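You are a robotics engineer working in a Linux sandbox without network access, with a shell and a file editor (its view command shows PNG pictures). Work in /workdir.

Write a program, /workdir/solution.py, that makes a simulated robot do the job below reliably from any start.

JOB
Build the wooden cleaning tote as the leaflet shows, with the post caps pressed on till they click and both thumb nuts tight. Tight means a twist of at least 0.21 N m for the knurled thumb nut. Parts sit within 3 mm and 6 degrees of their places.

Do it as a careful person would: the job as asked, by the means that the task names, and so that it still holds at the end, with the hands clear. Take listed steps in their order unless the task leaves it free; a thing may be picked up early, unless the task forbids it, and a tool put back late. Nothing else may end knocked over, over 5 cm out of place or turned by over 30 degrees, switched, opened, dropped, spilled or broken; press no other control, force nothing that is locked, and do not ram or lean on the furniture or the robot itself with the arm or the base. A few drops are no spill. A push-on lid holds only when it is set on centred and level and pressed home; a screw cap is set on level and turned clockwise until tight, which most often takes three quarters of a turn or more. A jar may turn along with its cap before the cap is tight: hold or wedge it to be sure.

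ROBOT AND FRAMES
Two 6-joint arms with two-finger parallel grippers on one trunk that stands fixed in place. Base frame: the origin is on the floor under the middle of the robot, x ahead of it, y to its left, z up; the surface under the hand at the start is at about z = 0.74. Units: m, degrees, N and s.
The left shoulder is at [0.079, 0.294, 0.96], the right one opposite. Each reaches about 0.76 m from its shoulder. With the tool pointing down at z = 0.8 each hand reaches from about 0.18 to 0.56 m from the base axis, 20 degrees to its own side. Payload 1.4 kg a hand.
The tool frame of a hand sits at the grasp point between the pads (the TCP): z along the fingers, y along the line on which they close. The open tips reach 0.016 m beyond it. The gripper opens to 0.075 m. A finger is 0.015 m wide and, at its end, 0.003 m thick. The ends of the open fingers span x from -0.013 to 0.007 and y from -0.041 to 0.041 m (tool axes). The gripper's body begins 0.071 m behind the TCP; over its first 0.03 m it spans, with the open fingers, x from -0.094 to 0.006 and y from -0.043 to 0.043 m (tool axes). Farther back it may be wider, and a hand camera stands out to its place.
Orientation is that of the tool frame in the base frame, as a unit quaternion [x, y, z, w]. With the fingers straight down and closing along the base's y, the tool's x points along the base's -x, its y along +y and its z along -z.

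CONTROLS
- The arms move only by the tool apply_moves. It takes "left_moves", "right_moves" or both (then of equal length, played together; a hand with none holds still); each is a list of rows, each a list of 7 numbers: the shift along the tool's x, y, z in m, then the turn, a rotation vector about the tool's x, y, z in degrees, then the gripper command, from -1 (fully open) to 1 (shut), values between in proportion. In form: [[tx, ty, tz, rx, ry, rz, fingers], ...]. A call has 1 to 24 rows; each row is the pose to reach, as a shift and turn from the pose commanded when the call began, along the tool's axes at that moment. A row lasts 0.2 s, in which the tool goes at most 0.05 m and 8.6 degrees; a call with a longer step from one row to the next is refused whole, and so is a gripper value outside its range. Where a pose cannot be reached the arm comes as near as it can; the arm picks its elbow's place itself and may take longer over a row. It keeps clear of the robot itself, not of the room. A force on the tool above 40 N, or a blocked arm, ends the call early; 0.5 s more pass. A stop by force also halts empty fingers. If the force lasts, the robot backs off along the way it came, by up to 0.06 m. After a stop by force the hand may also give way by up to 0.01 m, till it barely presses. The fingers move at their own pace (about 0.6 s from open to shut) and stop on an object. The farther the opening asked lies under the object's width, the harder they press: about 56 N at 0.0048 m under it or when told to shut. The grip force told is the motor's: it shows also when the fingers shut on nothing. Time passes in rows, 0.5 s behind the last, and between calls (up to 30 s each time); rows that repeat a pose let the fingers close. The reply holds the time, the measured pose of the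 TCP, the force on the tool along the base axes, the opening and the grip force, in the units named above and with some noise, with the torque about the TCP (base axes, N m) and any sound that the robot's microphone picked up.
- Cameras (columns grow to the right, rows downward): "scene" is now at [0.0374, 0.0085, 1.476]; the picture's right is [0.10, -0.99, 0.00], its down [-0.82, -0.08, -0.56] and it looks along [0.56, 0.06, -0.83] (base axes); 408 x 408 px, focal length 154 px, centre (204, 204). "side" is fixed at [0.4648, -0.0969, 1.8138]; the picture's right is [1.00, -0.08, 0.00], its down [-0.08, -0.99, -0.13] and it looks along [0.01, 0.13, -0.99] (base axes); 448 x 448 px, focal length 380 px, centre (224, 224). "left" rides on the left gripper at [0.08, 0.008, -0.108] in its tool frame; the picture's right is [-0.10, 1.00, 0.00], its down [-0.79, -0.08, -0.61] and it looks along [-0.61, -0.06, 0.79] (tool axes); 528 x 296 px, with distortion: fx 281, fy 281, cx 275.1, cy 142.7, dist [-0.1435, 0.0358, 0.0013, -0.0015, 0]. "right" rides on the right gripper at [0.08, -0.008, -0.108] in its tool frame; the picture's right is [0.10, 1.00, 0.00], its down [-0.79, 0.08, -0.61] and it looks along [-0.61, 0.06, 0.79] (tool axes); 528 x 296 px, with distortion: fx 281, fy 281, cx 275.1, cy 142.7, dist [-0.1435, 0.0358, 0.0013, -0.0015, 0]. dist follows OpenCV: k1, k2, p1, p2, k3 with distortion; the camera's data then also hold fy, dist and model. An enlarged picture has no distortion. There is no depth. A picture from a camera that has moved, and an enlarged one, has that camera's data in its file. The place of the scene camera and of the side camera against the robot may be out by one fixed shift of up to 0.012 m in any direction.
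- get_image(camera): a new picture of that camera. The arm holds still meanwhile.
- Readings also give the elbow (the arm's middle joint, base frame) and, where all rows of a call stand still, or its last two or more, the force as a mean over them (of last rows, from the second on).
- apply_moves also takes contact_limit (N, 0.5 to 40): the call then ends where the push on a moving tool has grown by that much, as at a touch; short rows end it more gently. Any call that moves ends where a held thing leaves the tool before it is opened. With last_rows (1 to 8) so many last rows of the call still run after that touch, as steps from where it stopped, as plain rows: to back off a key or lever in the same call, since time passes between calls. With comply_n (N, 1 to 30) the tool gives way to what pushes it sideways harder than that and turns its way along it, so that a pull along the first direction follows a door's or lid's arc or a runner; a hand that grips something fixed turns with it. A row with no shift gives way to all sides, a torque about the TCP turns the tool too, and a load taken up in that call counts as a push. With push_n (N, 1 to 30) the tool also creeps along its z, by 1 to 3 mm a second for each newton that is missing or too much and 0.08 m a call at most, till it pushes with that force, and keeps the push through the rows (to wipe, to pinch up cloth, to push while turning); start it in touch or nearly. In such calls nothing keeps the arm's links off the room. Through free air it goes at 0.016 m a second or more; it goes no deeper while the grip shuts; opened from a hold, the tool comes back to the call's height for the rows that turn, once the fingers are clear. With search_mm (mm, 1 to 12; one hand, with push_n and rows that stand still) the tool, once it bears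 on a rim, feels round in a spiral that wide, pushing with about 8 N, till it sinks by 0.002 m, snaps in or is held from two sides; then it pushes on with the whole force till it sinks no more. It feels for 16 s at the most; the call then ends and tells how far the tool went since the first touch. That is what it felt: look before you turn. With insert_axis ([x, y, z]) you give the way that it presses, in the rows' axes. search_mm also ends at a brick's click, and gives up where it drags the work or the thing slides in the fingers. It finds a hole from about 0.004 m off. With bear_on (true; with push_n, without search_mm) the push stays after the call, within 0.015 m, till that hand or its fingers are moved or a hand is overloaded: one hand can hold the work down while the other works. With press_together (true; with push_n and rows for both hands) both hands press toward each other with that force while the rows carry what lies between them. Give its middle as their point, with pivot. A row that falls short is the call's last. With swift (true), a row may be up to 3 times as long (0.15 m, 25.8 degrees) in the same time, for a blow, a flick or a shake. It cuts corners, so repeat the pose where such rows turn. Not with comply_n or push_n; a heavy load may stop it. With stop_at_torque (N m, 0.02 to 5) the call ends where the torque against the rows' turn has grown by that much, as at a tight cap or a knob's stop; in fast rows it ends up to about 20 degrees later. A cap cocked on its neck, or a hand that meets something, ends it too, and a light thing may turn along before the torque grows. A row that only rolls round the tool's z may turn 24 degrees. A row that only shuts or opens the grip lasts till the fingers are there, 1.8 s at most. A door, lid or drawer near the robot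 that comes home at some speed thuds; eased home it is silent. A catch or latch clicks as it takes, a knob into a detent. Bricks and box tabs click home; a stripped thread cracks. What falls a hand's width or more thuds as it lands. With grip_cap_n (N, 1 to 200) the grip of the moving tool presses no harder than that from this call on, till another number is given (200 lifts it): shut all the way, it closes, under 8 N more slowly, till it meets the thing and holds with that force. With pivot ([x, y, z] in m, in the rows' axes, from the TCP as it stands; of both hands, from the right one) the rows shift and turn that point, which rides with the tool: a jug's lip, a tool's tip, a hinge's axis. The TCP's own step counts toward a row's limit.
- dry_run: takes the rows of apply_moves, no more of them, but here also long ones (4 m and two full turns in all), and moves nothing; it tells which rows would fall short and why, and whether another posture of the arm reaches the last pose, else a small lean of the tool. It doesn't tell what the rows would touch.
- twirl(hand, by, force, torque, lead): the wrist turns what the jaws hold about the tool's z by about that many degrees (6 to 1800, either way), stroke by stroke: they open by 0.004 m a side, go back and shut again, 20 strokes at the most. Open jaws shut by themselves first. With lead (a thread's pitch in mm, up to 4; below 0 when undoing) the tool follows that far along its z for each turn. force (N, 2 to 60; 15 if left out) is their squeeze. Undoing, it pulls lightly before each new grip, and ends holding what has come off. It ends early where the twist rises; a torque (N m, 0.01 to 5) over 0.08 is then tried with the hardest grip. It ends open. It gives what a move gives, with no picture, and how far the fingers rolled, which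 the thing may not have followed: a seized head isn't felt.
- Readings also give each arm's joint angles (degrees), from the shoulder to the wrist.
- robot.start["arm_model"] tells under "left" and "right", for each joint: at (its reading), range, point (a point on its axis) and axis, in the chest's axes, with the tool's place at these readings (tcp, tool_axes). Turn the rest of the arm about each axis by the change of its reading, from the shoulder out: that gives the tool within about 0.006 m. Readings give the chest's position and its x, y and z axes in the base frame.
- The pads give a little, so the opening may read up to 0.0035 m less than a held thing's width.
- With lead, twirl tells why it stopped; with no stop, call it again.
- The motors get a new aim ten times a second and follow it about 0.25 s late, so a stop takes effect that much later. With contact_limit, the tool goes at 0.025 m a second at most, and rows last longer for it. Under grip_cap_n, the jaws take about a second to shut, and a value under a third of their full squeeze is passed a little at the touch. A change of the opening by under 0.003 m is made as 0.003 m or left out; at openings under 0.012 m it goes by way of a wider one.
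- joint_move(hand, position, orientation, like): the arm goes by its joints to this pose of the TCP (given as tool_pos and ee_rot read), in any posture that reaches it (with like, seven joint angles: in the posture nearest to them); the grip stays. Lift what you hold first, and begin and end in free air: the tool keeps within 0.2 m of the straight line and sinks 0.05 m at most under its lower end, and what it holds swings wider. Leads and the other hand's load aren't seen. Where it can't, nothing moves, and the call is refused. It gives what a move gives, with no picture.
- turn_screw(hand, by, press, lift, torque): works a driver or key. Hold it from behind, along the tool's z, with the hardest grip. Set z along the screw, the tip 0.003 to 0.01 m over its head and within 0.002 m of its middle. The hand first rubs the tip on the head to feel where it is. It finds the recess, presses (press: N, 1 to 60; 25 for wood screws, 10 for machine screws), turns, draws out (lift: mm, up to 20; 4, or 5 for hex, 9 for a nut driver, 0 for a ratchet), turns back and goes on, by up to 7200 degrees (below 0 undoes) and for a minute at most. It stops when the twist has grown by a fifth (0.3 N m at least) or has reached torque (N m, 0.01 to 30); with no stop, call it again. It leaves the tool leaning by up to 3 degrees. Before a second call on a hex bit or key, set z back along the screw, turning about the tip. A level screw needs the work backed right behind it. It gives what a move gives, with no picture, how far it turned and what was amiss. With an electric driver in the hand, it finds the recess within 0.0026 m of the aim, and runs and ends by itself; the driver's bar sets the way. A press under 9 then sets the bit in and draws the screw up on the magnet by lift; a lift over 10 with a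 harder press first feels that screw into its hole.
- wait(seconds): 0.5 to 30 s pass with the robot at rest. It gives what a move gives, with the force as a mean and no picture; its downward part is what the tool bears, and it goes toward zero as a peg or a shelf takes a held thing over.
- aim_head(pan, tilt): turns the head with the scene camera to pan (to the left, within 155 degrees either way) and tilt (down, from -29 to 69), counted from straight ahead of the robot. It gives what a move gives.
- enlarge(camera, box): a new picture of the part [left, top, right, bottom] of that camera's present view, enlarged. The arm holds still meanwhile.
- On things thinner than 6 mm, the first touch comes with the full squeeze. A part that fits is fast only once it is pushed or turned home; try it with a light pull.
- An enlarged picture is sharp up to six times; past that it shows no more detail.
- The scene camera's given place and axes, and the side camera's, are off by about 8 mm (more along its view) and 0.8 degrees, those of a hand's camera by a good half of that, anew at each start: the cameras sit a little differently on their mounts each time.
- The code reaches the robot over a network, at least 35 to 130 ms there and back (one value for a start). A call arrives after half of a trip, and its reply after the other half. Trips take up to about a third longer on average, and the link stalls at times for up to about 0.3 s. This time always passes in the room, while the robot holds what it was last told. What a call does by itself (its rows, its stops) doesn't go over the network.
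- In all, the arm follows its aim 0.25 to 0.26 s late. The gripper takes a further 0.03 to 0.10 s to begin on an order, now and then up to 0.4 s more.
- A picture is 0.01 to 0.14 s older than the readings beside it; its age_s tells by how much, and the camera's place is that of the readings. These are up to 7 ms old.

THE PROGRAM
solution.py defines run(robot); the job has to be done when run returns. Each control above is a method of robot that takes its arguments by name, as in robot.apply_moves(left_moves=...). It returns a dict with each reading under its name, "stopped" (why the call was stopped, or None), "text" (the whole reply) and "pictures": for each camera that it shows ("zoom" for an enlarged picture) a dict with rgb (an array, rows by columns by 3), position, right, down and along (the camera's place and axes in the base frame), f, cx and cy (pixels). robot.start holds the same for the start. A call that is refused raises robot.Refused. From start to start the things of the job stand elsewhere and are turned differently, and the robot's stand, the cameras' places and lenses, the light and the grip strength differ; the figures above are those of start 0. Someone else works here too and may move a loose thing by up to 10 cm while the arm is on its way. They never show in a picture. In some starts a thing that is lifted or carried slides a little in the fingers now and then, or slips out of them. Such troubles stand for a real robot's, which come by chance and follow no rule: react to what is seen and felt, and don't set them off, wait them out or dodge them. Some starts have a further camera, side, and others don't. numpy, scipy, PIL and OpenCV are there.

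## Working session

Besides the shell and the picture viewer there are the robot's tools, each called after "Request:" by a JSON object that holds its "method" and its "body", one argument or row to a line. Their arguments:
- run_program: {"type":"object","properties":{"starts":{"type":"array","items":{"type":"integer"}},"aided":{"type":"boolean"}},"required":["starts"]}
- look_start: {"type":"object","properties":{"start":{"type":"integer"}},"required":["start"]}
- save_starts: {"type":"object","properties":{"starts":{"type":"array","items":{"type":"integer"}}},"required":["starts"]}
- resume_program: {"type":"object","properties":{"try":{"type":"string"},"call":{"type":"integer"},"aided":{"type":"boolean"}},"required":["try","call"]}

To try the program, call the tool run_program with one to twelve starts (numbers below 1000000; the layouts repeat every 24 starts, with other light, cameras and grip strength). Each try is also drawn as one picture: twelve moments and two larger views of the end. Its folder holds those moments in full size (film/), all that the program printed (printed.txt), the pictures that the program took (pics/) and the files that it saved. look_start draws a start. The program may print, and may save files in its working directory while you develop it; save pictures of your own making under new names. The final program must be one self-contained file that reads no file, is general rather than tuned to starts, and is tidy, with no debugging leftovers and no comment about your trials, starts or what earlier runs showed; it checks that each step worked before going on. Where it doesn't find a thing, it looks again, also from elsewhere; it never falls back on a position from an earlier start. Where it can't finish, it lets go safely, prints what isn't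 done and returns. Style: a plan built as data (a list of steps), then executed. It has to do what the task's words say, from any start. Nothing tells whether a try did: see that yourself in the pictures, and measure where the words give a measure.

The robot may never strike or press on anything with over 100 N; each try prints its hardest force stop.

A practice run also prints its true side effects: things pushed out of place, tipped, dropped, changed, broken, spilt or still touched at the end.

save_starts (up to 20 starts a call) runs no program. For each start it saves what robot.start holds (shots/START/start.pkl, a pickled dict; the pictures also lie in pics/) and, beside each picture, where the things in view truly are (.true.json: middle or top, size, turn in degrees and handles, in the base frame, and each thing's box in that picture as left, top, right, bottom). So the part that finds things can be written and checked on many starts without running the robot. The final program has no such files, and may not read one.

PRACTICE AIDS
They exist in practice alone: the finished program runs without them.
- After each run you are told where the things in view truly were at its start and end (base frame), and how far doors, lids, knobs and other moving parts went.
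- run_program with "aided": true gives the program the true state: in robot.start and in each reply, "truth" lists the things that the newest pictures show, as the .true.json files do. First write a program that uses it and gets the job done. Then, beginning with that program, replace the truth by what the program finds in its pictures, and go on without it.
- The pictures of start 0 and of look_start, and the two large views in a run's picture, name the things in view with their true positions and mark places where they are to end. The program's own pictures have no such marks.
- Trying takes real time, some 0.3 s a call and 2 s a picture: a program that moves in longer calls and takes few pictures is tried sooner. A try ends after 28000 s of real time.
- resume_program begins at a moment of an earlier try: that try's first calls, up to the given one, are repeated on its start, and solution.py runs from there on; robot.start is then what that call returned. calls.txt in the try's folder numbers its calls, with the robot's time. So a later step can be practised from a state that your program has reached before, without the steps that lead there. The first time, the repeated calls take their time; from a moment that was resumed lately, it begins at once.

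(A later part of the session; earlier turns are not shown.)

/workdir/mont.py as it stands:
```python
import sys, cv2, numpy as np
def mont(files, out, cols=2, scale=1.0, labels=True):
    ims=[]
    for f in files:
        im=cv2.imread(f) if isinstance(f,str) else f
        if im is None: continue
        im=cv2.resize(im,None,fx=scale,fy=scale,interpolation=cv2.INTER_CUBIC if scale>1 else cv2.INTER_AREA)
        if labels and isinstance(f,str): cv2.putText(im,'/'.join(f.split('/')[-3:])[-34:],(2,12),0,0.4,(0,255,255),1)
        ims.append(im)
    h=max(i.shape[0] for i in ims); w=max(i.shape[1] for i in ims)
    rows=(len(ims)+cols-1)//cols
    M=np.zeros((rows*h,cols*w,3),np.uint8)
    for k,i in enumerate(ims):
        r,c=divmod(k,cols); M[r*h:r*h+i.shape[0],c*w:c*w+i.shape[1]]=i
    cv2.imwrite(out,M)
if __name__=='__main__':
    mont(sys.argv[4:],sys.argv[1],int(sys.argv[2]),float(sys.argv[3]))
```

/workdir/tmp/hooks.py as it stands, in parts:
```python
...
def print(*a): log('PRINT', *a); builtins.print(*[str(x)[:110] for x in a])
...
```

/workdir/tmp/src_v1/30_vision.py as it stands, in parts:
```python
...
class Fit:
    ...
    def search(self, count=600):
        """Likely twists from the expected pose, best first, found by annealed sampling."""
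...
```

```bash
cd /workdir && grep "turned\|sight\|NUT\|REPLY\|PRINT" runs/014_start3/out.txt | cut -c1-150 | awk '/turned/{t=$0; next} /sight/{print t, "|", $5,$6,$7,$8; t=""; next} {print}' | sed 's/  */ /g' | sed 's/F \[[^]]*\]//' | head -100 | cut -c1-100 | paste - - 
```

```text
[ 126 196] PRINT put in the handle bar: the bar cannot be made out	 | h 9.5 yaw -100.6
[ 195 292] turned False Mz 0.10  lag 0.4 q6 -58.0 | h 9.1 yaw -100.7	[ 200 299] turned False Mz 0.01  lag 0.7 q6 -58.0 | h 9.1 yaw -100.7
[ 206 307] turned False Mz 0.06  lag 0.4 q6 -58.0 | h 9.2 yaw -100.9	[ 214 317] turned False Mz 0.08  lag 0.9 q6 -57.9 | h 8.7 yaw -100.8
[ 221 326] turned False Mz 0.09  lag 0.1 q6 -57.5 | h 8.6 yaw -101.2	[ 227 334] turned False Mz 0.12  lag 0.4 q6 -57.8 | h 8.4 yaw -101.2
[ 232 341] turned False Mz 0.14  lag 0.7 q6 -58.0 | h 8.2 yaw -101.3	[ 239 350] turned False Mz 0.08  lag 0.6 q6 -57.6 | h 8.3 yaw -101.4
[ 245 358] turned False Mz -0.01  lag 0.6 q6 -57.9 | h 8.1 yaw -101.6	[ 251 366] turned False Mz 0.07  lag 0.7 q6 -57.8 | h 8.0 yaw -101.7
[ 257 374] turned False Mz 0.05  lag 0.8 q6 -57.9 | h 7.4 yaw -101.8	[ 263 382] turned False Mz 0.08  lag 0.8 q6 -57.8 | h 7.2 yaw -102.1
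[ 271 391] turned False Mz 0.08  lag 0.8 q6 -57.2 | h 6.9 yaw -102.1	[ 276 398] turned False Mz 0.09  lag 0.4 q6 -57.1 | h 6.7 yaw -102.2
[ 282 406] turned False Mz 0.08  lag 0.9 q6 -57.2 | h 6.7 yaw -102.3	[ 287 413] turned False Mz -0.05  lag 0.5 q6 -57.1 | h 6.6 yaw -102.4
[ 294 422] turned False Mz 0.11  lag 0.7 q6 -57.3 | h 6.7 yaw -102.5	[ 297 425] PRINT screw on the thumb nut 1: the nut does not run down its stud
 | h 6.5 yaw -102.5	[ 305 435] turned False Mz 0.12  lag 0.8 q6 -64.7 | h 6.3 yaw -102.6
[ 311 443] turned False Mz 0.10  lag 0.2 q6 -64.4 | h 5.8 yaw -103.2	[ 319 452] turned False Mz 0.15  lag 0.6 q6 -64.0 | h 5.8 yaw -103.7
[ 326 461] turned False Mz 0.12  lag 0.6 q6 -63.6 | h 5.8 yaw -103.7	[ 331 468] turned False Mz 0.13  lag 0.3 q6 -63.2 | h 5.6 yaw -103.8
[ 337 476] turned False Mz 0.07  lag 0.4 q6 -63.5 | h 5.5 yaw -104.3	[ 344 484] turned False Mz 0.13  lag 0.5 q6 -63.2 | h 5.2 yaw -104.3
[ 350 492] turned False Mz 0.07  lag 0.3 q6 -63.2 | h 5.0 yaw -104.3	[ 355 499] turned False Mz 0.05  lag 0.1 q6 -63.0 | h 5.0 yaw -104.5
[ 361 506] turned False Mz 0.09  lag 0.2 q6 -63.4 | h 5.0 yaw -104.5	[ 369 515] turned False Mz 0.11  lag 0.2 q6 -63.2 | h 4.7 yaw -104.3
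[ 376 523] turned False Mz 0.08  lag 0.3 q6 -63.8 | h 4.4 yaw -104.6	[ 382 530] turned False Mz 0.05  lag 0.4 q6 -63.5 | h 4.4 yaw -104.7
[ 388 537] turned False Mz 0.11  lag 0.3 q6 -63.7 | h 4.3 yaw -105.0	[ 394 545] turned False Mz 0.09  lag 0.6 q6 -63.6 | h 3.8 yaw -105.0
[ 400 552] turned False Mz -0.01  lag 0.3 q6 -63.5 | h 3.6 yaw -105.7	[ 408 562] turned False Mz 0.09  lag 0.1 q6 -62.4 | h 3.6 yaw -105.7
[ 415 571] turned False Mz 0.10  lag 0.3 q6 -62.8 | h 3.8 yaw -105.8	[ 422 579] turned False Mz 0.06  lag 0.6 q6 -63.1 | h 3.3 yaw -106.2
[ 430 588] turned False Mz 0.08  lag 0.3 q6 -62.5 | h 3.1 yaw -106.2	[ 438 598] turned False Mz 0.08  lag 0.2 q6 -62.4 | h 2.7 yaw -106.4
[ 446 607] turned False Mz 0.09  lag -0.2 q6 -62.0 | h 3.0 yaw -106.3	[ 453 615] turned False Mz 0.06  lag 0.3 q6 -62.8 | h 2.8 yaw -106.3
[ 460 623] turned False Mz -0.01  lag 0.5 q6 -62.9 | h 2.2 yaw -106.3	[ 466 633] turned False Mz 0.06  lag 0.7 q6 -63.1 | h 2.4 yaw -106.7
[ 473 644] turned False Mz 0.11  lag 0.1 q6 -62.3 | h 2.3 yaw -106.7	[ 476 647] PRINT screw on the thumb nut 1: the nut does not run down its stud
 | h 2.2 yaw -106.7	[ 486 661] turned False Mz 0.11  lag 0.7 q6 -62.5 | h 1.6 yaw -107.1
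[ 492 673] turned False Mz 0.08  lag 1.0 q6 -62.8 | h 1.4 yaw -107.5	[ 498 683] REPLY apply_moves stopped in row 11 (right hand): the torque grew by the amount asked; th
[ 498 683] turned True Mz -0.11  lag 0.0 q6 -83.8 | h 1.4 yaw -108.1	[ 506 692] REPLY apply_moves stopped in row 4 (right hand): the torque grew by the amount asked; the
[ 506 692] turned True Mz -0.04  lag 0.0 q6 -100.9 | h 1.5 yaw -109.1	[ 513 702] PRINT screw on the thumb nut 2: something has been moved
 | h 8.9 yaw -109.9	[ 564 781] turned False Mz 0.05  lag 0.4 q6 106.5 | h 8.3 yaw -110.0
[ 573 800] turned False Mz 0.12  lag 1.1 q6 105.7 | h 7.5 yaw -110.4	[ 581 818] turned False Mz 0.12  lag 1.1 q6 106.0 | h 6.0 yaw -110.5
[ 591 838] turned False Mz 0.11  lag 0.8 q6 107.2 | h 5.6 yaw -110.4	[ 598 856] turned False Mz 0.04  lag 0.9 q6 106.9 | h 5.1 yaw -110.3
[ 605 874] turned False Mz 0.06  lag 1.2 q6 106.8 | h 4.5 yaw -110.4	[ 613 892] turned False Mz 0.06  lag 0.9 q6 107.0 | h 1.7 yaw -110.3
[ 623 923] turned False Mz 0.03  lag 1.3 q6 106.6 | h 1.3 yaw -110.6	[ 633 954] REPLY apply_moves stopped in row 22 (right hand): the torque grew by the amount asked; th
[ 633 954] turned True Mz 0.03  lag 0.0 q6 54.6 | h 1.3 yaw -110.5	[ 641 965] REPLY apply_moves stopped in row 3 (right hand): the torque grew by the amount asked; the
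[ 641 965] turned True Mz -0.08  lag 0.0 q6 -103.4 | h 1.2 yaw -110.3	 | h 1.5 yaw -110.4
[ 653 976] NUT more Mz 0.25  lag 2.0 q6 -103.6 yaw -110.5	[ 655 977] NUT more Mz 0.24  lag 2.2 q6 -101.0 yaw -110.6
[ 657 978] NUT more Mz 0.20  lag 1.7 q6 -97.7 yaw -110.5	[ 659 979] NUT more Mz 0.17  lag 1.3 q6 -94.9 yaw -110.6
[ 661 980] NUT more Mz 0.08  lag 1.2 q6 -92.2 yaw -110.7	[ 663 982] NUT more Mz 0.15  lag 1.2 q6 -89.7 yaw -110.5
[ 665 983] NUT more Mz 0.22  lag 1.8 q6 -87.8 yaw -110.6	[ 667 984] NUT more Mz 0.35  lag 2.6 q6 -86.0 yaw -110.6
[ 669 986] NUT more Mz 0.37  lag 3.1 q6 -84.1 yaw -110.7	[ 671 987] NUT more Mz 0.42  lag 3.1 q6 -81.4 yaw -110.8
[ 673 989] NUT more Mz 0.31  lag 3.6 q6 -79.2 yaw -111.1	[ 675 990] NUT more Mz 0.60  lag 3.8 q6 -76.7 yaw -111.9
[ 677 991] NUT more Mz 0.57  lag 4.5 q6 -74.2 yaw -112.1	[ 679 993] NUT more Mz 0.64  lag 5.3 q6 -72.2 yaw -112.3
[ 681 994] NUT more Mz 0.64  lag 4.9 q6 -69.4 yaw -113.7	[ 683 995] NUT more Mz 0.63  lag 5.2 q6 -66.0 yaw -115.2
[ 685 996] NUT more Mz 0.61  lag 4.7 q6 -62.0 yaw -118.3	[ 687 998] NUT more Mz 0.59  lag 4.8 q6 -57.0 yaw -122.9
[ 689 999] NUT more Mz 0.62  lag 5.2 q6 -50.7 yaw -125.1	[ 691 1000] NUT more Mz 0.52  lag 4.5 q6 -45.8 yaw -125.3
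[ 693 1002] NUT more Mz 0.46  lag 4.2 q6 -43.0 yaw -125.2	[ 695 1003] NUT more Mz 0.41  lag 3.3 q6 -40.0 yaw -125.3
[ 697 1004] NUT more Mz 0.38  lag 3.0 q6 -37.4 yaw -125.3	[ 699 1006] NUT more Mz 0.25  lag 2.2 q6 -34.5 yaw -125.2
[ 701 1007] NUT more Mz 0.19  lag 2.0 q6 -32.1 yaw -125.1	[ 703 1010] PRINT The tote is built.
```

```bash
cd /workdir && awk '/STEP put in the white side panel 2/{p=1} p' runs/014_start8/out.txt | cut -c1-190 | sed 's/  */ /g' | head -62
```

```text
[ 364 551] STEP put in the white side panel 2 real 497 cpu 65
[ 364 551] carry 0.2 left (0.1)
[ 365 554] swing l p[387. 367. 863.] q[ 6. 19. 110. 53. 1. 84.] (0.0)
[ 366 554] see#133 rack True s0.61 e1646 su2 tier0/3 None d [-1. 0.6 0.7 0.2 0.1 0.3] 
[ 366 554] see#134 base True s0.56 e216 su4 tier0/3 wood d [-0.4 0.5 -0.8 -0.1 0.2 -0.2] err [ 4.6 -7.5 2.1] tilt 0
[ 367 554] see#135 panel True s0.53 e162 su4 tier0/1 white d [-0.3 0.5 -0.3 -0. 0.1 0.1] err [12.7 -7.6 0.2] tilt 0
[ 368 556] settle True [-0.8 1.1 1.9] (0.0)
[ 370 560] settle True [-0.9 0.4 -0.8] (0.0)
[ 371 561] grip 3.6 (0.0)
[ 373 563] see#136 panel True s0.82 e225 su13 tier2/3 white d [-5.5 0.2 21.5 -0.8 -5.3 -1.1] err [11.1 -0.7 22.5] tilt 1
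[ 374 569] .20 [ 16.4 1.2 110.4 16.4 0.3 111. ] lag [ 0.1 2.4 -10.5] F [ 0.7 -2. 5.2] M [-230. 40. -70.]
[ 374 569] swing l p[289. 75. 909.] q[-51. 21. 98. 66. -4. 45.] (0.2)
[ 375 569] see#137 base True s0.69 e464 su2 tier0/3 wood d [-0.3 0.5 1.5 0.1 -0. 0.3] err [ 4.6 -7.6 2.2] tilt 0
[ 376 569] see#138 panel True s0.81 e177 su2 tier0/1 white d [-0.1 0. 1.9 -0. 0. 0.1] err [ 4.6 -0. 23.7] tilt 5
[ 376 569] see#139 base True s0.68 e452 su0 tier0/3 wood d [-0.2 0. 0.1 -0. 0.1 0. ] err [ 4.7 -7.6 2.3] tilt 0
[ 377 572] .7 [ 15.2 0.1 108.7 15.2 0.3 109.9] lag [ 0.2 0.9 -18.2] F [-1.2 -0.5 14.6] M [-470. 90. -80.]
[ 378 573] .1 [ 1.3 -1.4 101.4 1.2 -0.9 97.7] lag [ 0.5 -9.9 -22. ] F [-1.3 1.6 15. ] M [-590. 110. -60.]
[ 379 573] .1 [-2.6 -3.1 96.4 -2.7 -2.1 91.4] lag [ 0.9 -21.5 -22.7] F [-0.7 5. 14.3] M [-540. 40. -40.]
[ 380 574] .1 [-2.3 -3.3 95.7 -2.5 -2.5 90.7] lag [ 1.5 -32. -23.5] F [ 0.1 6.5 12.8] M [-680. 30. -50.]
[ 381 575] .1 [-2.2 -3.9 94.9 -2.3 -2.9 90.1] lag [ 2.5 -42.6 -23.4] F [ 0.6 7.1 13.8] M [-470. 70. -10.]
[ 381 575] settle False [-1.8 16.3 3.9 -0.8 16.3 -0.9] (0.0)
[ 382 576] .3 [-4.1 -3.4 89.2 -4.1 -3.1 86.2] lag [ 2.9 -3. -5.7] F [ 0.8 4.7 18.6] M [-370. -40. 10.]
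[ 383 577] .1 [-3.8 -3. 87.9 -3.8 -2.7 85.5] lag [ 4.5 -5.4 -8.9] F [-0.5 4.8 20.5] M [-380. -10. -10.]
[ 384 578] .1 [-3.1 -2.9 86.3 -3.1 -2.6 85.4] lag [ 6.3 -7.8 -11.4] F [-2.4 6.3 21.6] M [-350. -20. 40.]
[ 385 578] .1 [-2.9 -2.9 85.1 -2.9 -2.6 84.3] lag [ 7.8 -10. -13.1] F [ 0. 3.6 23.4] M [-240. -10. 20.]
[ 386 579] .1 [-2.8 -2.8 84.7 -2.8 -2.3 83.9] lag [ 9.2 -12.1 -14.7] F [-2. 6.9 22.6] M [-360. 40. -20.]
[ 386 579] settle False [-2.4 3.2 2.7 -1.9 3.1 1.9] (0.0)
[ 387 579] see panel None
[ 387 579] see#141 base True s0.66 e860 su15 tier0/3 brown d [ 7.6 -2.2 -2.8 -0.7 -0.8 -0.4] err [ 5. -6.9 2. ] tilt 0
[ 388 581] .1 [-8.4 -1.9 84.8 -8.4 -1. 82.3] lag [ 9.7 -18. -17.9] F [-1.8 10.1 24.6] M [-420. 80. -20.]
[ 389 581] .1 [-8.5 -2.2 82.7 -8.5 -1.3 80.1] lag [ 10.2 -23.9 -19.5] F [-1.8 10.5 24.2] M [-390. 110. 50.]
[ 390 582] .1 [-8.6 -2.3 81.1 -8.6 -1.4 78. ] lag [ 10.5 -29.6 -19.6] F [-3. 12.6 24.1] M [-390. 30. 20.]
[ 391 583] .1 [-8.4 -2.2 78.6 -8.4 -1.5 75.5] lag [ 11. -35.1 -17.5] F [-0.4 13.1 22.9] M [-330. 60. 80.]
[ 392 584] .1 [-8.7 -2.1 75.7 -8.7 -1.5 73.1] lag [ 11.1 -40.9 -13.4] F [-0.3 12.8 20.5] M [-280. -10. 40.]
[ 393 584] .1 [ 5.5 2. 66.1 5.5 2.3 68.9] lag [ 9.1 -34.5 -2.7] F [ 0.3 9.5 12.8] M [-190. -10. -90.]
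[ 393 584] settle False [ 1.2 -5.8 -11.9 1.5 -5.7 -9.1] (0.0)
[ 393 584] lower panel True 67.5 (0.0)
[ 394 586] .4 [17.2 5.8 62.1 17. 5.4 67.8] lag [ 7.4 -27.3 -16.7] F [-3. 14.6 24.6] M [-560. 50. -50.]
[ 395 590] .16 [17.5 6.6 62.3 17.3 5.7 67.8] lag [ 6.9 -25.5 -10.4] F [-0.6 12.2 21.4] M [-360. 80. -50.]
[ 396 594] .16 [18.1 7.6 62.2 17.9 7.3 67.7] lag [ 5.9 -24.8 -10.2] F [ 1.6 8.3 23. ] M [-220. 190. 20.]
[ 396 594] lower panel False 65.0 (0.0)
[ 397 596] .8 [18.9 8. 62.3 18.6 7.1 69.3] lag [ 5.2 -19.9 15.5] F [4.1 1.9 7.8] M [470. 20. 130.]
[ 398 596] see#142 panel True s0.73 e144 su12 tier1/2 white d [ 5. -0.1 0.8 -0.9 -3.5 0.6] err [ 4.5 9.6 13.4] tilt 50
[ 398 596] see#143 base True s0.68 e761 su11 tier1/3 brown d [23.9 -1.1 0.4 0. -0.7 3.5] err [ 4.6 -5.5 2. ] tilt 0
[ 399 597] .1 [32.7 9.4 64.5 31.5 3.9 78.3] lag [ 1.5 7.3 21. ] F [ 3.5 -0.5 1.6] M [ 60. -40. 30.]
[ 400 598] .1 [32.2 7.8 67.7 31.5 5.1 78.9] lag [-2.2 27.3 25.1] F [-3. 6.3 -0.6] M [ 40. -60. -60.]
[ 401 599] .1 [23. 5.2 70.8 22.6 4.6 78.8] lag [-5.1 39.1 29.5] F [ 5.5 -4.9 0.4] M [ 30. 60. -20.]
[ 402 600] .1 [11.5 4.9 74.3 11.4 4.4 77.8] lag [-8.1 43.3 33. ] F [ 1.7 -4.2 -0.4] M [-40. 40. 20.]
[ 403 600] .1 [10.4 4.7 74.6 10.4 4.2 77.9] lag [-10.8 49.4 35.8] F [ 2. -2.8 -0.3] M [-50. -70. 0.]
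[ 404 601] .1 [ 9.2 5. 75.2 9.1 4.6 77.8] lag [-13.9 54.7 38.5] F [ 2.1 -3. 0.1] M [-170. -80. -40.]
[ 404 601] settle False [ 4.4 -9.5 -2.8 3.9 -9.4 -0.2] (0.0)
[ 405 602] .4 [ 9.2 5.2 74.7 9.1 4.8 77.3] lag [-14.4 56.2 31.1] F [ 2.9 -5.7 4.5] M [ 80. 40. -40.]
[ 406 606] .16 [ 9.4 5.4 74.7 9.3 4. 77.4] lag [-13.7 56.2 30.7] F [ 1.2 -3.3 3.6] M [-70. -30. -40.]
[ 407 610] .16 [ 9.2 5.4 74.6 9.2 4.1 76.8] lag [-13.6 56.3 31.1] F [-3.4 2.8 3. ] M [-110. -80. -90.]
[ 408 614] .16 [ 9.5 5.6 74.5 9.4 3.9 77.1] lag [-13.4 56.4 30.8] F [-0.2 -2.5 2.5] M [-10. -50. -90.]
[ 408 614] lower panel False 75.8 (0.0)
[ 409 615] .4 [ 2.5 5.1 83.4 2.5 4.2 83.9] lag [-13.6 47.3 38.7] F [-3.5 3.6 -0.8] M [-180. -50. 10.]
[ 409 615] PRINT put in the white side panel 2: the panel does not go in
[ 410 617] recover missing [] (0.0)
[ 410 617] PRINT put in the white side panel 2: no arm can move a panel to a free spot
[ 411 619] recover missing [] (0.0)
[ 411 619] PRINT put in the white side panel 2: no arm can move a panel to a free spot
```

```bash
cd /workdir && awk '/STEP put in the white side panel 4/{p=1} p' runs/014_start0/out.txt | cut -c1-190 | sed 's/  */ /g' | sed -n '10,50p'; grep "STEP\|lower\|check_seat" runs/014_start0/out.txt | cut -c1-100 | sed 's/  */ /g' | cut -d']' -f2- | paste - - - | cut -c1-220
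```

```text
[ 443 667] .35 [-13.9 -1. 101.3 -13.8 -1.8 99.9] lag [-1.4 1.4 -0.8] F [ 3.4 -2.4 1.7] M [50. 30. 20.]
[ 443 667] swing l p[410. 56. 922.] q[-27. 29. 81. 63. 29. 65.] (0.3)
[ 444 667] see#163 base True s0.78 e488 su2 tier0/1 None d [ 2. -1.6 0.5 -0.1 -0.1 -0.1] err [11.2 -6.6 0.9] tilt 0
[ 445 667] see#164 panel True s0.68 e111 su5 tier2/3 white d [-14.3 1. -4.9 1.2 11.8 -0.6] err [11.9 7. -5.9] tilt 1
[ 445 667] see#165 base True s0.82 e510 su3 tier0/1 None d [-0.1 0.2 -0.1 0.2 0.2 -0. ] err [11.6 -6.4 0.9] tilt 0
[ 446 672] .14 [-13.1 2.2 91.8 -13.1 2.1 91.9] lag [ 2. -0.6 -0.9] F [-1.1 -0.2 -1.3] M [ 50. -40. 50.]
[ 447 672] .1 [-14.3 1.6 91.8 -14.3 2. 92. ] lag [ 3.4 -0.3 -1.7] F [-8. 2.2 -0.7] M [ 30. 100. -30.]
[ 448 673] .1 [-13. 1.2 91.6 -13. 1.3 91.8] lag [ 4. -1.3 -2.2] F [-2. 0.3 -0.4] M [30. 50. 40.]
[ 449 674] .1 [-13.7 -1.3 92.1 -13.7 -1.2 92. ] lag [ 2.8 -0.9 -3. ] F [-2.5 0.8 -1. ] M [ 10. 10. -10.]
[ 450 675] .1 [-13.3 -2.1 92.5 -13.3 -2.1 92.5] lag [ 1.5 -1.1 -4.1] F [ 3.5 -1.7 0. ] M [ 0. 110. 20.]
[ 450 675] settle False [2.1 0. 1.5 2.2 0. 1.4] (0.0)
[ 451 676] .4 [-0.6 -0.2 82.7 -0.6 -0.3 82.5] lag [ 0. 0.8 -0.5] F [0.7 0.2 0.3] M [70. 80. 30.]
[ 451 676] settle True [ 0.1 -0.6 0.7 0.2 -0.7 0.5] (0.0)
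[ 452 676] see panel None
[ 452 676] see#167 base True s0.81 e436 su7 tier0/1 None d [ 1.6 -0. -0.3 -0.4 -0. 0.5] err [10.9 -6.1 0.9] tilt 0
[ 453 678] .1 [-0.4 0.7 77. -0.4 0.7 77.3] lag [0.4 0.3 1.4] F [ 6.2 -1.3 2.3] M [ 80. 90. -40.]
[ 454 678] .1 [-0.2 0.9 75.7 -0.2 1. 75.8] lag [0.8 0.3 3.3] F [ 1.6 -0.7 0. ] M [60. 50. 10.]
[ 455 679] .1 [ 0.4 0.7 75.7 0.4 0.7 75.8] lag [ 0.8 -0.1 4.9] F [-0.7 -0.9 -1.4] M [ 40. -10. 40.]
[ 456 680] .1 [-1.4 -0.4 77.3 -1.4 -0.2 77.5] lag [0.8 1.3 5. ] F [-3.8 1.7 -1.3] M [-70. -70. -10.]
[ 457 681] .1 [ 0.6 -0.9 77.3 0.6 -1. 77.5] lag [0. 0.4 5.5] F [-2.9 0. -1.7] M [ 0. -70. 20.]
[ 458 682] .1 [ 0.2 -0.7 77.3 0.2 -0.6 77.4] lag [-0.4 0.3 6. ] F [-0.2 0.3 -2.5] M [10. 0. 0.]
[ 458 682] settle False [ 0.7 0.1 -0.7 0.6 0.1 -0.6] (0.0)
[ 459 683] .4 [-0.7 -1.8 74.3 -0.7 -1.7 74.5] lag [-0.7 1.2 1.1] F [-0.3 0.4 -0.6] M [-10. 60. -40.]
[ 460 687] .16 [-1. -1.5 70.5 -1. -1.3 70.4] lag [-0.6 1.8 2. ] F [ 8.8 -0.6 0.2] M [-30. 120. -70.]
[ 461 689] .4 [-0.1 -0.6 68.3 -0.1 -0.6 68.4] lag [0.1 0.7 0.2] F [ 2.7 -0.4 1.5] M [-10. 40. 0.]
[ 461 689] lower panel True 68.4 (0.0)
[ 462 690] .4 [-1. 0.1 66.2 -1. -0.4 67.6] lag [ 0.1 0.6 -9.7] F [2.5 1.8 6.1] M [-60. 80. -40.]
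[ 463 694] .16 [-1.2 -0.7 67.4 -1.2 -1. 68.4] lag [-0.1 1. -2.9] F [ 3.3 -0.1 2.2] M [-10. 100. -60.]
[ 464 698] .16 [-0.2 -6.1 62.9 -0.2 -5.8 63.1] lag [-4.2 1.3 3.1] F [ 3.2 -0.2 0.6] M [-10. 10. 40.]
[ 465 699] .4 [-0.5 -6.4 59.3 -0.5 -6. 59.7] lag [-4.2 1.5 -6.3] F [ 1.6 -0.4 4.5] M [-10. -20. -40.]
[ 466 703] .16 [-0.7 -6.3 59.5 -0.7 -6.4 60.1] lag [-4.3 1.5 -1.9] F [1.8 0.6 2.9] M [-30. 10. 20.]
[ 467 707] .16 [-1.1 -6.3 59.7 -1.1 -6.5 60.2] lag [-4.2 2. -1.8] F [3.2 0. 1.8] M [ 20. 50. -30.]
[ 467 707] lower panel False 59.9 (0.1)
[ 468 710] .9 [-0.3 -0.5 84.2 -0.3 -0.8 84.3] lag [-0.3 0.8 5.8] F [-6.7 1.2 -2.7] M [ -40. -100. -60.]
[ 469 710] see panel None
[ 469 710] see#169 base True s0.77 e396 su2 tier0/1 None d [-1.7 1.5 -1.5 0.4 0.5 0.1] err [11.1 -6.1 0.8] tilt 0
[ 470 711] .1 [ 0.9 -1.4 86.3 0.9 -1.4 85.6] lag [-0.9 0.4 -0.2] F [0. 0.5 0.1] M [-30. 60. 20.]
[ 471 712] .1 [-0. -0.5 81.9 -0. -0.4 81.6] lag [-1. 0.8 -1.9] F [ 4.8 -0.4 0.5] M [ 70. 110. 0.]
[ 472 712] .1 [ 0.9 0. 79.3 0.9 0.2 78.9] lag [-0.7 0. -2.1] F [0.1 0. 0.3] M [80. 60. 0.]
[ 473 713] .1 [ 0.3 0.7 75.1 0.3 0.8 75.3] lag [-0.4 -0.3 0.8] F [-7.9 0.4 -2.1] M [ 60. -60. 60.]
[ 474 714] .1 [-1.6 0.4 74.6 -1.6 0.4 74.9] lag [-0. 1.2 3.3] F [6.5 0.1 0.2] M [ 30. 60. -30.]
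 STEP survey the table real 0 cpu 1	 STEP calibrate the arms real 64 cpu 30	 STEP look for hidden parts real 103 cpu 34
 STEP draw the rack within reach real 103 cpu 34	 STEP set the base within reach real 103 cpu 34	 STEP put in the corner post 1 real 202 cpu 45
 lower post True 76.0 (0.0)	 lower post True -0.1 (0.0)	 check_seat post [ 0.1 -0.3 0.1] err [12.6 -3.9 1.4] tilt 0 (0.4)
 STEP put in the corner post 2 real 244 cpu 48	 lower post True 79.8 (0.0)	 lower post True 0.9 (0.0)
 check_seat post [-0.1 0.4 0.3] err [11.9 -6.6 0.6] tilt 0 (0.4)	 STEP put in the corner post 3 real 286 cpu 50	 lower post True 81.4 (0.0)
 lower post True 0.1 (0.0)	 check_seat post [ 0.3 -0.5 -1.1] err [ 7.4 -2.4 -1. ] tilt 0 (0.4)	 STEP put in the corner post 4 real 320 cpu 52
 lower post True 75.4 (0.0)	 lower post True 0.4 (0.1)	 check_seat post [-0.3 -0.3 -0.3] err [ 5.6 -6.8 -0.9] tilt 0 (0.4)
 STEP put in the yellow divider real 364 cpu 54	 lower panel True 67.3 (0.0)	 lower panel True 27.9 (0.0)
 check_seat panel [-0. -0. -0.6] err [10. -6.3 -1.4] tilt 0 (0.4)	 STEP put in the white side panel 1 real 428 cpu 56	 lower panel True 66.8 (0.0)
 lower panel True 6.7 (0.0)	 check_seat panel [ 0. -0.1 0.8] err [12.7 -5. -0.1] tilt 0 (0.5)	 STEP put in the white side panel 2 real 470 cpu 59
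 lower panel True 63.9 (0.0)	 lower panel True 3.7 (0.0)	 check_seat panel [0.3 0.2 0.4] err [11.3 -8.8 -1.4] tilt 0 (0.4)
 STEP put in the white side panel 3 real 514 cpu 61	 lower panel True 68.4 (0.0)	 lower panel True 1.9 (0.0)
 check_seat panel [-0.3 0.3 0.4] err [ 8.4 -5.1 -0.6] tilt 0 (0.5)	 STEP put in the white side panel 4 real 557 cpu 63	 lower panel True 68.4 (0.0)
 lower panel False 59.9 (0.1)	 lower panel True 68.9 (0.0)	 lower panel False 67.7 (0.0)
 STEP let go real 646 cpu 67		
```

```bash
cd /workdir && awk '/STEP put in the white side panel 4/{p=1} p' runs/014_start0/out.txt | cut -c1-190 | sed 's/  */ /g' | sed -n '7,9p'; python3 mont.py tmp/m.png 2 0.8 runs/014_start8/o0135.jpg runs/014_start8/o0136.jpg runs/014_start8/o0138.jpg runs/014_start0/o0162.jpg runs/014_start0/o0164.jpg runs/014_start0/o0166.jpg 2>&1 | tail -1; ls runs/014_start0/o016*
```

```text
[ 438 654] settle True [0.4 0.7 1.1] (0.0)
[ 439 656] grip 3.4 (0.0)
[ 441 658] see#162 panel True s0.79 e207 su5 tier0/1 white d [-2.9 0.2 0.5 0. -0.6 -0. ] err [ 18.5 -13.7 -1.3] tilt 1
[ WARN:0@0.033] global loadsave.cpp:275 findDecoder imread_('runs/014_start0/o0166.jpg'): can't open/read file: check file path/integrity
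runs/014_start0/o0160.jpg
runs/014_start0/o0161.jpg
runs/014_start0/o0162.jpg
runs/014_start0/o0163.jpg
runs/014_start0/o0164.jpg
runs/014_start0/o0165.jpg
runs/014_start0/o0167.jpg
runs/014_start0/o0169.jpg
```

```bash
cd /workdir && python3 mont.py tmp/m.png 2 0.8 runs/014_start8/o0135.jpg runs/014_start8/o0136.jpg runs/014_start8/o0138.jpg runs/014_start0/o0162.jpg runs/014_start0/o0164.jpg runs/014_start0/o0167.jpg 2>&1 | tail -1
```

```text
(no output)
```

View /workdir/tmp/m.png

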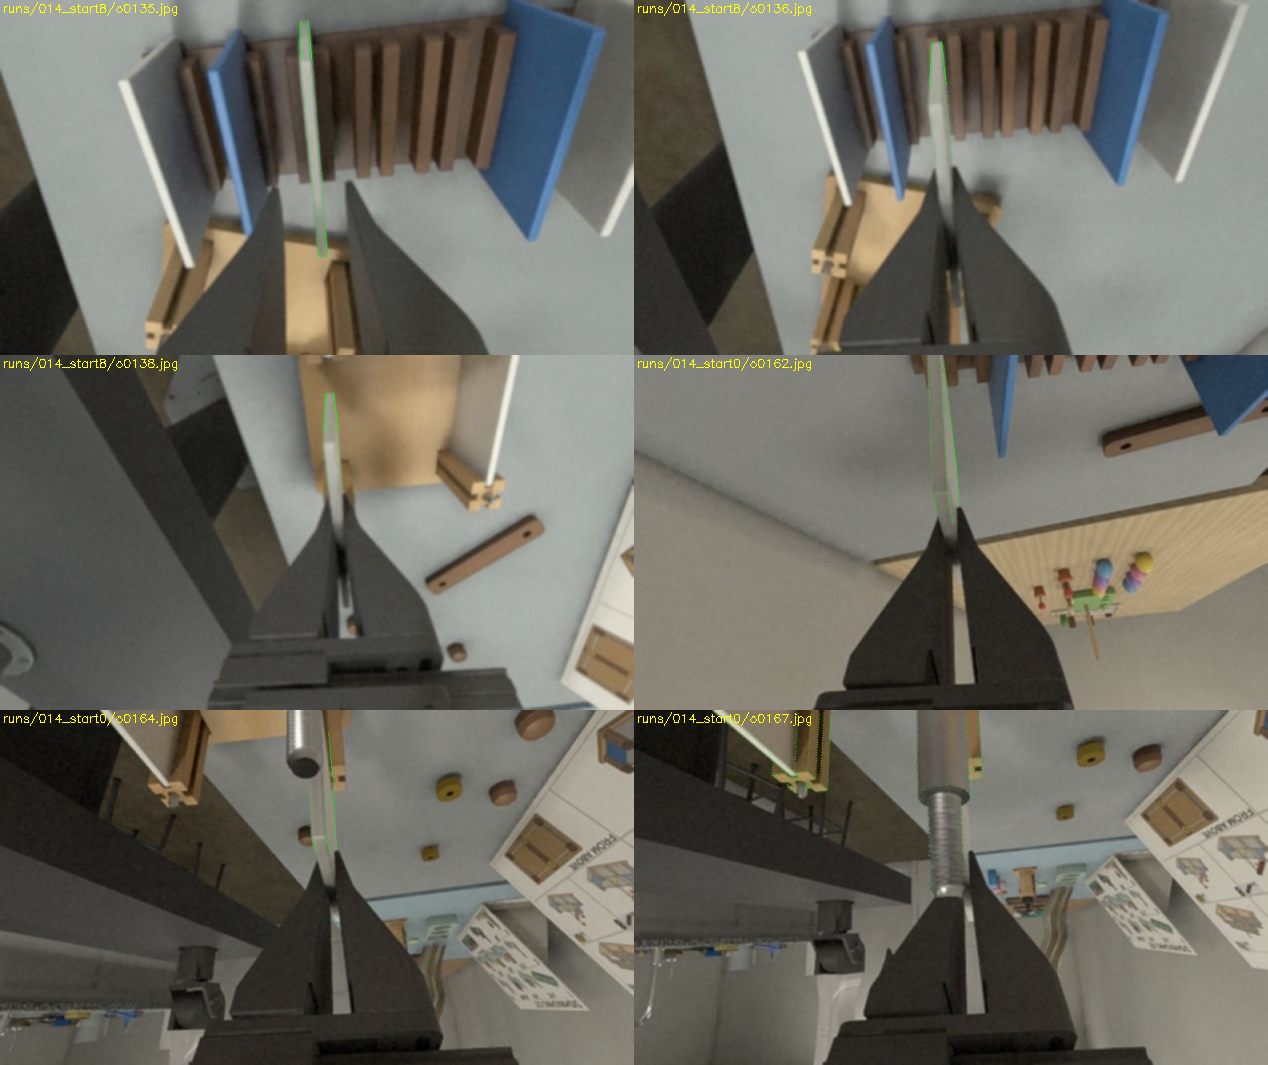

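```bash
cd /workdir && python3 - <<'EOF'
import re,glob
for f in sorted(glob.glob('runs/0*_start*/out.txt')):
    held=False
    for l in open(f):
        m=re.search(r' grip ([\d.]+)',l)
        if m: g=float(m.group(1)); held = g<5 or 22<g<28
        if held and re.search(r'see#\d+ (post|panel|cap|nut|bar)',l):
            d=re.search(r' d \[([^\]]*)\]',l)
            if not d: continue
            v=[float(x) for x in d.group(1).split()]
            if max(abs(x) for x in v[:3])>2.5 or max(abs(x) for x in v[3:])>3: print(f[5:-8], re.sub(' +',' ',l.strip())[:150])
EOF
```

```text
010_start0 [ 244 400] see#104 panel True s0.82 e249 su3 yellow d [-2.6 0.2 1.3 0.1 1.7 -0.1] err [ 17.9 -15. -2.2] tilt 1
011_start5 [ 184 290] see#79 post True s0.81 e548 su22 wood d [-1.8 0. -6.6 0. -0.8 0.3] err [ 7.1 3.9 -0.8] tilt 1
011_start5 [ 222 339] see#90 cap True s0.69 e153 su5 brown d [ 1.2 0.1 1.1 -0.5 3.2 0. ] err [ 4.6 -0.7 -1.2] tilt 0
011_start5 [ 260 387] see#101 cap True s0.70 e167 su4 brown d [-0.1 -0. 1.5 -0.3 3.4 0. ] err [ 2.8 1. -2.1] tilt 0
011_start5 [ 304 442] see#122 cap True s0.64 e138 su5 brown d [-1.7 -0. 1.6 -0.5 3.6 0. ] err far
011_start5 [ 324 480] see#130 cap True s0.67 e162 su4 brown d [-1.5 0.2 1. -0.3 3.1 -0. ] err far
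011_start8 [ 219 341] see#95 cap True s0.71 e181 su10 brown d [-0.4 0.1 0.3 -1.7 3.1 -0. ] err [ -9.6 -10.6 1.7] tilt 0
011_start8 [ 259 390] see#105 cap True s0.73 e196 su10 brown d [-0.1 0.1 0.9 -1.7 3.1 -0. ] err [-7.7 -6.1 2.8] tilt 0
012_start0 [ 175 308] see#69 nut True s0.51 e111 su3 tier2/3 yellow d [ 5.1 0.4 -6.1 1.8 5.7 -0. ]
012_start0 [ 198 349] see#77 nut True s0.46 e83 su6 tier1/3 yellow d [ 5.2 -0.4 -3.6 -0.7 3.3 -0. ]
012_start0 [ 201 355] see#79 nut True s0.57 e90 su4 tier1/3 wood d [-0.9 0. 0.4 0.1 -7.2 -0.1]
012_start0 [ 246 650] see#97 nut True s0.47 e86 su2 tier2/3 yellow d [ 3.2 0.5 -6.5 0.5 -5.4 0.1]
012_start0 [ 285 715] see#111 nut True s0.47 e85 su2 tier2/3 yellow d [ 5. -0.3 -5.2 -0.8 -5.2 0. ]
012_start1 [ 66 133] see#38 bar True s0.67 e123 su0 tier0/1 white d [ 6.7 -0. -0.1 -0. 0. -0. ] err far
012_start7 [ 65 132] see#35 bar True s0.86 e265 su10 tier0/1 brown d [ 0.6 -3.1 0.1 -0.3 0.6 -0.1] err [-7.3 7.3 -0.5] tilt 0
012_start7 [ 187 324] see#75 nut True s0.42 e66 su7 tier1/3 yellow d [ 5.4 0.2 -5.6 0.8 -5.3 0. ]
012_start7 [ 189 329] see#76 nut True s0.46 e92 su1 tier2/3 yellow d [-0.4 0.3 1. -0.3 7.8 0.2]
012_start7 [ 207 359] see#83 nut True s0.44 e75 su5 tier2/3 yellow d [ 5.5 -0.1 -6. -2.6 -4.3 -0. ]
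012_start7 [ 267 468] see#103 nut True s0.46 e84 su4 tier2/3 yellow d [ 5.2 -0.1 -6. -2.1 -4.1 -0. ]
012_start7 [ 280 488] see#109 nut True s0.47 e97 su8 tier2/3 yellow d [ 5.5 -0.2 -6.5 -3.2 -3.4 0. ]
014_start0 [ 297 461] see#117 panel True s0.85 e261 su5 tier0/1 yellow d [-3.5 0.3 1.1 0.1 1.1 -0.1] err [ 15.7 -11.9 0.2] tilt 1
014_start0 [ 342 525] see#129 panel True s0.79 e247 su4 tier0/1 white d [-2.7 0.2 1. 0. 0.1 0. ] err [ 17.3 -10.9 0.4] tilt 0
014_start0 [ 441 658] see#162 panel True s0.79 e207 su5 tier0/1 white d [-2.9 0.2 0.5 0. -0.6 -0. ] err [ 18.5 -13.7 -1.3] tilt 1
014_start0 [ 445 667] see#164 panel True s0.68 e111 su5 tier2/3 white d [-14.3 1. -4.9 1.2 11.8 -0.6] err [11.9 7. -5.9] tilt 1
014_start3 [ 77 136] see#43 bar True s0.78 e256 su11 tier0/1 brown d [ 4. -2.8 3.4 -0.1 -0.4 -0.4] err [ 7.2 -6.4 -2.4] tilt 0
014_start8 [ 285 434] see#114 panel True s0.78 e250 su11 tier1/2 yellow d [-3.5 -0.7 6.5 -0.5 -3.4 -1.5] err [ 12.9 -13. 8.1] tilt 1
014_start8 [ 303 460] see#118 panel True s0.76 e72 su13 tier1/2 yellow d [ 3.5 -0.4 -4.4 -0.8 0.4 0.9] err [ 6.5 -9.6 2.5] tilt 3
014_start8 [ 373 563] see#136 panel True s0.82 e225 su13 tier2/3 white d [-5.5 0.2 21.5 -0.8 -5.3 -1.1] err [11.1 -0.7 22.5] tilt 1
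014_start8 [ 398 596] see#142 panel True s0.73 e144 su12 tier1/2 white d [ 5. -0.1 0.8 -0.9 -3.5 0.6] err [ 4.5 9.6 13.4] tilt 50
```

```bash
cd /workdir && grep -n -B14 -A3 "see#79 post" runs/011_start5/out.txt | cut -c1-150 | sed 's/  */ /g' | grep -v "^.*settle"; grep -i -h "slid\|slip" runs/*/printed.txt runs/*/calls.txt | sort | uniq -c | head
```

```text
183-[ 170 265] grip 46.2 (0.0)
184-[ 172 267] see#73 post True s0.82 e563 su1 wood d [ 0.2 1.1 0.3 -0.2 0.1 -0. ] err [ 4.6 3.6 -0.5] tilt 0
185-[ 172 267] carry 0.1 left (0.0)
186-[ 173 272] swing r p[ 78. -513. 977.] q[-85. -4. 109. 75. -0. -2.] (0.0)
187-[ 175 281] swing l p[357. -83. 857.] q[-57. 52. 58. 71. 2. 95.] (0.1)
188-[ 176 281] see#74 post True s0.80 e395 su2 wood d [ 2.7 -0.4 0.9 -0. -0.1 -0.3] err [ 5.4 2.3 -0.5] tilt 0
189-[ 176 281] see#75 base True s0.88 e526 su3 wood d [ 0. 0.1 0.6 0.1 -0.1 -0.2] err [6.2 1.6 1.4] tilt 0
190-[ 176 281] see#76 nut True s0.74 e92 su6 yellow d [-1. -0. 0.6 -0.1 0.2 -0.1] 
191-[ 176 281] see#77 nut True s0.80 e32 su4 yellow d [ 0.8 0.1 0.3 -0.1 -0. 0.1] 
192-[ 177 281] see#78 post True s0.74 e526 su9 wood d [ 0.1 0.5 -0. 0. 0. -0. ] err [ 6.3 2.3 -0.5] tilt 0
195-[ 182 288] grip 23.1 (0.0)
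196:[ 184 290] see#79 post True s0.81 e548 su22 wood d [-1.8 0. -6.6 0. -0.8 0.3] err [ 7.1 3.9 -0.8] tilt 1
197-[ 186 297] .25 [ 2.4 1. 116.1] lag [-0.5 1.7 -3.7] F [-3.3 -0.1 -2.5]
198-[ 186 297] swing l p[295. 250. 940.] q[ -9. 4. 110. 69. 3. -7.] (0.3)
199-[ 187 297] see#80 base True s0.85 e1875 su2 wood d [-1.8 -1.9 -1.3 -0.2 0.3 0. ] err [6.4 1.3 1.3] tilt 0
```

```bash
cd /workdir && grep -n -B7 -A4 "left the tool" runs/0{0,1}*_start*/out.txt 2>/dev/null | grep -v "013_start5" | cut -c1-170 | sed 's/  */ /g' | head -60; grep -l "left the tool" runs/*/*.txt; for f in runs/*/out.txt; do echo -n "${f:5:10} $(grep -c 'grip \(2[2-7]\|3\)\.' $f); "; done
```

```text
runs/012_start7/out.txt-275-[ 259 460] see#100 post True s0.88 e143 su1 tier0/1 wood d [-0.5 -0.5 -0.4 -0.1 0.1 -0.1] err [-1.4 8.9 -0.2] tilt 0
runs/012_start7/out.txt-276-[ 259 460] see post None
runs/012_start7/out.txt-277-[ 260 460] see#102 nut True s0.60 e191 su3 tier0/1 yellow d [-0.3 -0. 0.6 -0. 0.1 0. ] 
runs/012_start7/out.txt-278-[ 261 461] settle True [1.2 0.5 1.4] (0.0)
runs/012_start7/out.txt-279-[ 264 465] settle True [ 0.4 -0.2 0.1] (0.0)
runs/012_start7/out.txt-280-[ 265 466] grip 26.5 (0.0)
runs/012_start7/out.txt-281-[ 267 468] see#103 nut True s0.46 e84 su4 tier2/3 yellow d [ 5.2 -0.1 -6. -2.1 -4.1 -0. ] 
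runs/012_start7/out.txt:282:[ 268 471] REPLY apply_moves stopped in row 4 (left hand): the held thing left the tool; the commanded pose is now the measured one ['stopped
runs/012_start7/out.txt:283:[ 268 471] PRINT put in the thumb nut 2: the arm was stopped: stopped in row 4 (left hand): the held thing left the tool; the commanded pose 
runs/012_start7/out.txt-284-[ 269 472] grip 16.0 (0.0)
runs/012_start7/out.txt-285-[ 271 474] see#104 nut True s0.90 e65 su0 tier0/1 yellow d [ 0.1 0.2 -0.3 0. -0. 0. ] 
runs/012_start7/out.txt-286-[ 271 474] find nut True [555.9 240.7 747.4] (0.2)
runs/012_start7/out.txt-287-[ 271 474] recover missing [] (0.2)
--
runs/012_start7/out.txt
runs/012_start7/printed.txt
runs/013_start5/out.txt
runs/013_start5/printed.txt
006_start1 0; 007_start0 0; 007_start1 0; 007_start1 0; 007_start2 0; 007_start3 0; 007_start4 0; 007_start5 0; 007_start6 0; 007_start7 0; 007_start8 0; 007_start9 0; 009_start2 0; 009_start7 0; 010_start0 8; 010_start5 9; 011_start5 11; 011_start8 9; 012_start0 7; 012_start1 3; 012_start7 11; 013_start0 5; 013_start1 5; 013_start5 26; 014_start0 11; 014_start3 64; 014_start5 25; 014_start8 10; 
```

```bash
cd /workdir && awk '/STEP put in the handle bar/{p=1} p' runs/014_start5/out.txt | cut -c1-150 | sed 's/  */ /g' | head -24; awk '/STEP put in the handle bar/{p=1} p' runs/014_start3/out.txt | cut -c1-150 | sed 's/  */ /g' | head -10;  grep -B16 "base sticks" runs/014_start0/out.txt | cut -c1-150 | sed 's/  */ /g'
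```

```text
[ 94 156] STEP put in the handle bar real 137 cpu 36
[ 94 156] carry 0.3 left (0.0)
[ 95 162] swing l p[370. 492. 808.] q[29. 37. 95. 49. 2. 31.] (0.2)
[ 96 162] see#50 bar True s0.72 e226 su25 tier0/1 brown d [10.7 -0.9 4.1 0.4 -1.3 -0.2] err far
[ 96 162] see#51 rack True s0.49 e481 su15 tier1/3 None d [-0.7 -9.4 -2.1 -0.4 0.1 0.9] 
[ 97 162] see#52 bar False s0.10 e-100 su0 tier0/1 white d [-0. -0. 0. 0. 0. -0.] err far
[ 97 162] PRINT put in the handle bar: the bar cannot be made out
[ 98 166] recover missing [] (0.0)
[ 98 166] carry 0.2 left (0.0)
[ 99 168] swing l p[375. 493. 810.] q[29. 37. 94. 49. 3. 30.] (0.0)
[ 100 168] see#53 bar True s0.64 e239 su7 tier2/3 brown d [68.4 -8.9 -1. -0.5 0.1 0.3] err [-14.6 4.3 -0.6] tilt 0
[ 100 168] see#54 rack True s0.73 e1092 su11 tier1/2 None d [-0.6 6.1 -1.7 -0.2 0.7 -0.3] 
[ 101 168] see#55 bar True s0.63 e203 su1 tier0/1 brown d [ 0. 0.1 0.2 -0.2 -0. -0. ] err [-14.5 2.7 -0.4] tilt 0
[ 101 168] PRINT put in the handle bar: the bar stands otherwise than was thought
[ 102 172] recover missing [] (0.0)
[ 102 172] carry 0.2 left (0.0)
[ 103 174] swing l p[442. 479. 808.] q[23. 50. 73. 59. 3. 25.] (0.0)
[ 104 174] see#56 bar True s0.87 e304 su17 tier1/2 brown d [18.5 -1.1 -0.8 -0.2 1.2 -0.3] err [ 6.7 3. -0.3] tilt 0
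[ 104 174] see#57 rack True s0.75 e1137 su6 tier0/1 None d [-0.6 3. -0.9 0.4 0.3 -0.1] 
[ 105 174] see#58 bar True s0.82 e269 su3 tier0/1 brown d [-0.1 0.1 0.2 -0. 0.2 0. ] err [ 4.3 2.5 -0. ] tilt 0
[ 105 174] PRINT put in the handle bar: the bar stands otherwise than was thought
[ 106 178] recover missing [] (0.0)
[ 106 178] carry 0.2 left (0.0)
[ 107 180] swing l p[457. 481. 805.] q[23. 56. 63. 64. 3. 24.] (0.0)
[ 122 188] STEP put in the handle bar real 183 cpu 52
[ 122 188] carry 0.4 left (0.0)
[ 124 196] swing l p[371. 440. 808.] q[ 24. 22. 119. 27. 3. 26.] (0.2)
[ 125 196] see#60 bar True s0.79 e238 su12 tier2/3 brown d [-0.7 62.1 -2.8 -0.3 0.8 -8. ] err [12.9 -8. -2.7] tilt 1
[ 125 196] see#61 rack True s0.59 e642 su2 tier0/3 None d [ 1.6 -0.1 -0.7 -0.1 -0.3 0.3] 
[ 126 196] see#62 bar False s0.21 e-41 su11 tier0/1 brown d [-0.3 1.1 0.3 0.2 0.1 0.1] err [ 13.6 -12. -2.7] tilt 0
[ 126 196] PRINT put in the handle bar: the bar cannot be made out
[ 127 201] recover missing [] (0.0)
[ 127 201] carry 0.4 left (0.0)
[ 128 203] swing l p[373. 505. 809.] q[ 32. 29. 108. 34. 6. 42.] (0.0)
[ 86 168] see#44 post True s0.73 e461 su2 tier0/1 wood d [-0.3 -0. 0.4 -0. -0. 0. ] err [ 5.5 -3.9 2.2] tilt 1
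[ 88 171] settle True [ 0.3 -0.3 -0.6 0.4 -0.1 -0.6] (0.0)
[ 90 173] grip 46.0 (0.0)
[ 92 176] see#45 post True s0.73 e472 su3 tier0/1 wood d [ 0.4 -0.7 2.1 0.1 -0.3 0.5] err [ 5.7 -3.1 -0.5] tilt 0
[ 93 181] swing l p[554. 137. 933.] q[-14. 41. 62. 52. 12. 16.] (0.2)
[ 94 181] see#46 base True s0.83 e390 su1 tier0/1 None d [-0.4 0.5 -1. -0.2 0.1 0.2] err [ 11.3 -11.5 1.6] tilt 0
[ 94 181] see rack None
[ 96 183] settle True [ 1.5 -0.8 1.7] (0.0)
[ 98 187] settle True [0.3 0.1 1.1] (0.0)
[ 99 188] grip 12.0 (0.0)
[ 101 190] see#48 base True s0.83 e879 su6 tier0/1 wood d [ 5.9 -1.3 -0.7 0.3 0.1 -6.4] err [ 8.9 -12.9 0.3] tilt 0
[ 103 192] see#49 base True s0.85 e920 su1 tier0/1 wood d [ 1.8 0.3 -0.2 0.3 0.1 -2. ] err [ 9.6 -13. 0.7] tilt 0
[ 105 195] see#50 base True s0.82 e938 su13 tier0/1 wood d [ 8.6 0.1 0.3 0.4 0.2 -9.5] err [ 8.2 -11.9 0.9] tilt 0
[ 107 197] see#51 base True s0.80 e929 su5 tier0/1 wood d [ 5. -0.5 -0.3 0.2 0.2 -5.7] err [ 8. -11.7 1.9] tilt 0
[ 109 199] see#52 base True s0.81 e885 su4 tier0/1 wood d [ 4.7 -0.2 -0.1 0.2 0.2 -5.4] err [ 8.3 -11.8 2. ] tilt 0
[ 111 201] see#53 base True s0.83 e1021 su4 tier0/1 wood d [ 5.3 0.3 -0.1 0. 0.2 -5.4] err [ 8.4 -11.6 1.1] tilt 0
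[ 111 201] PRINT set the base within reach: the base sticks
```

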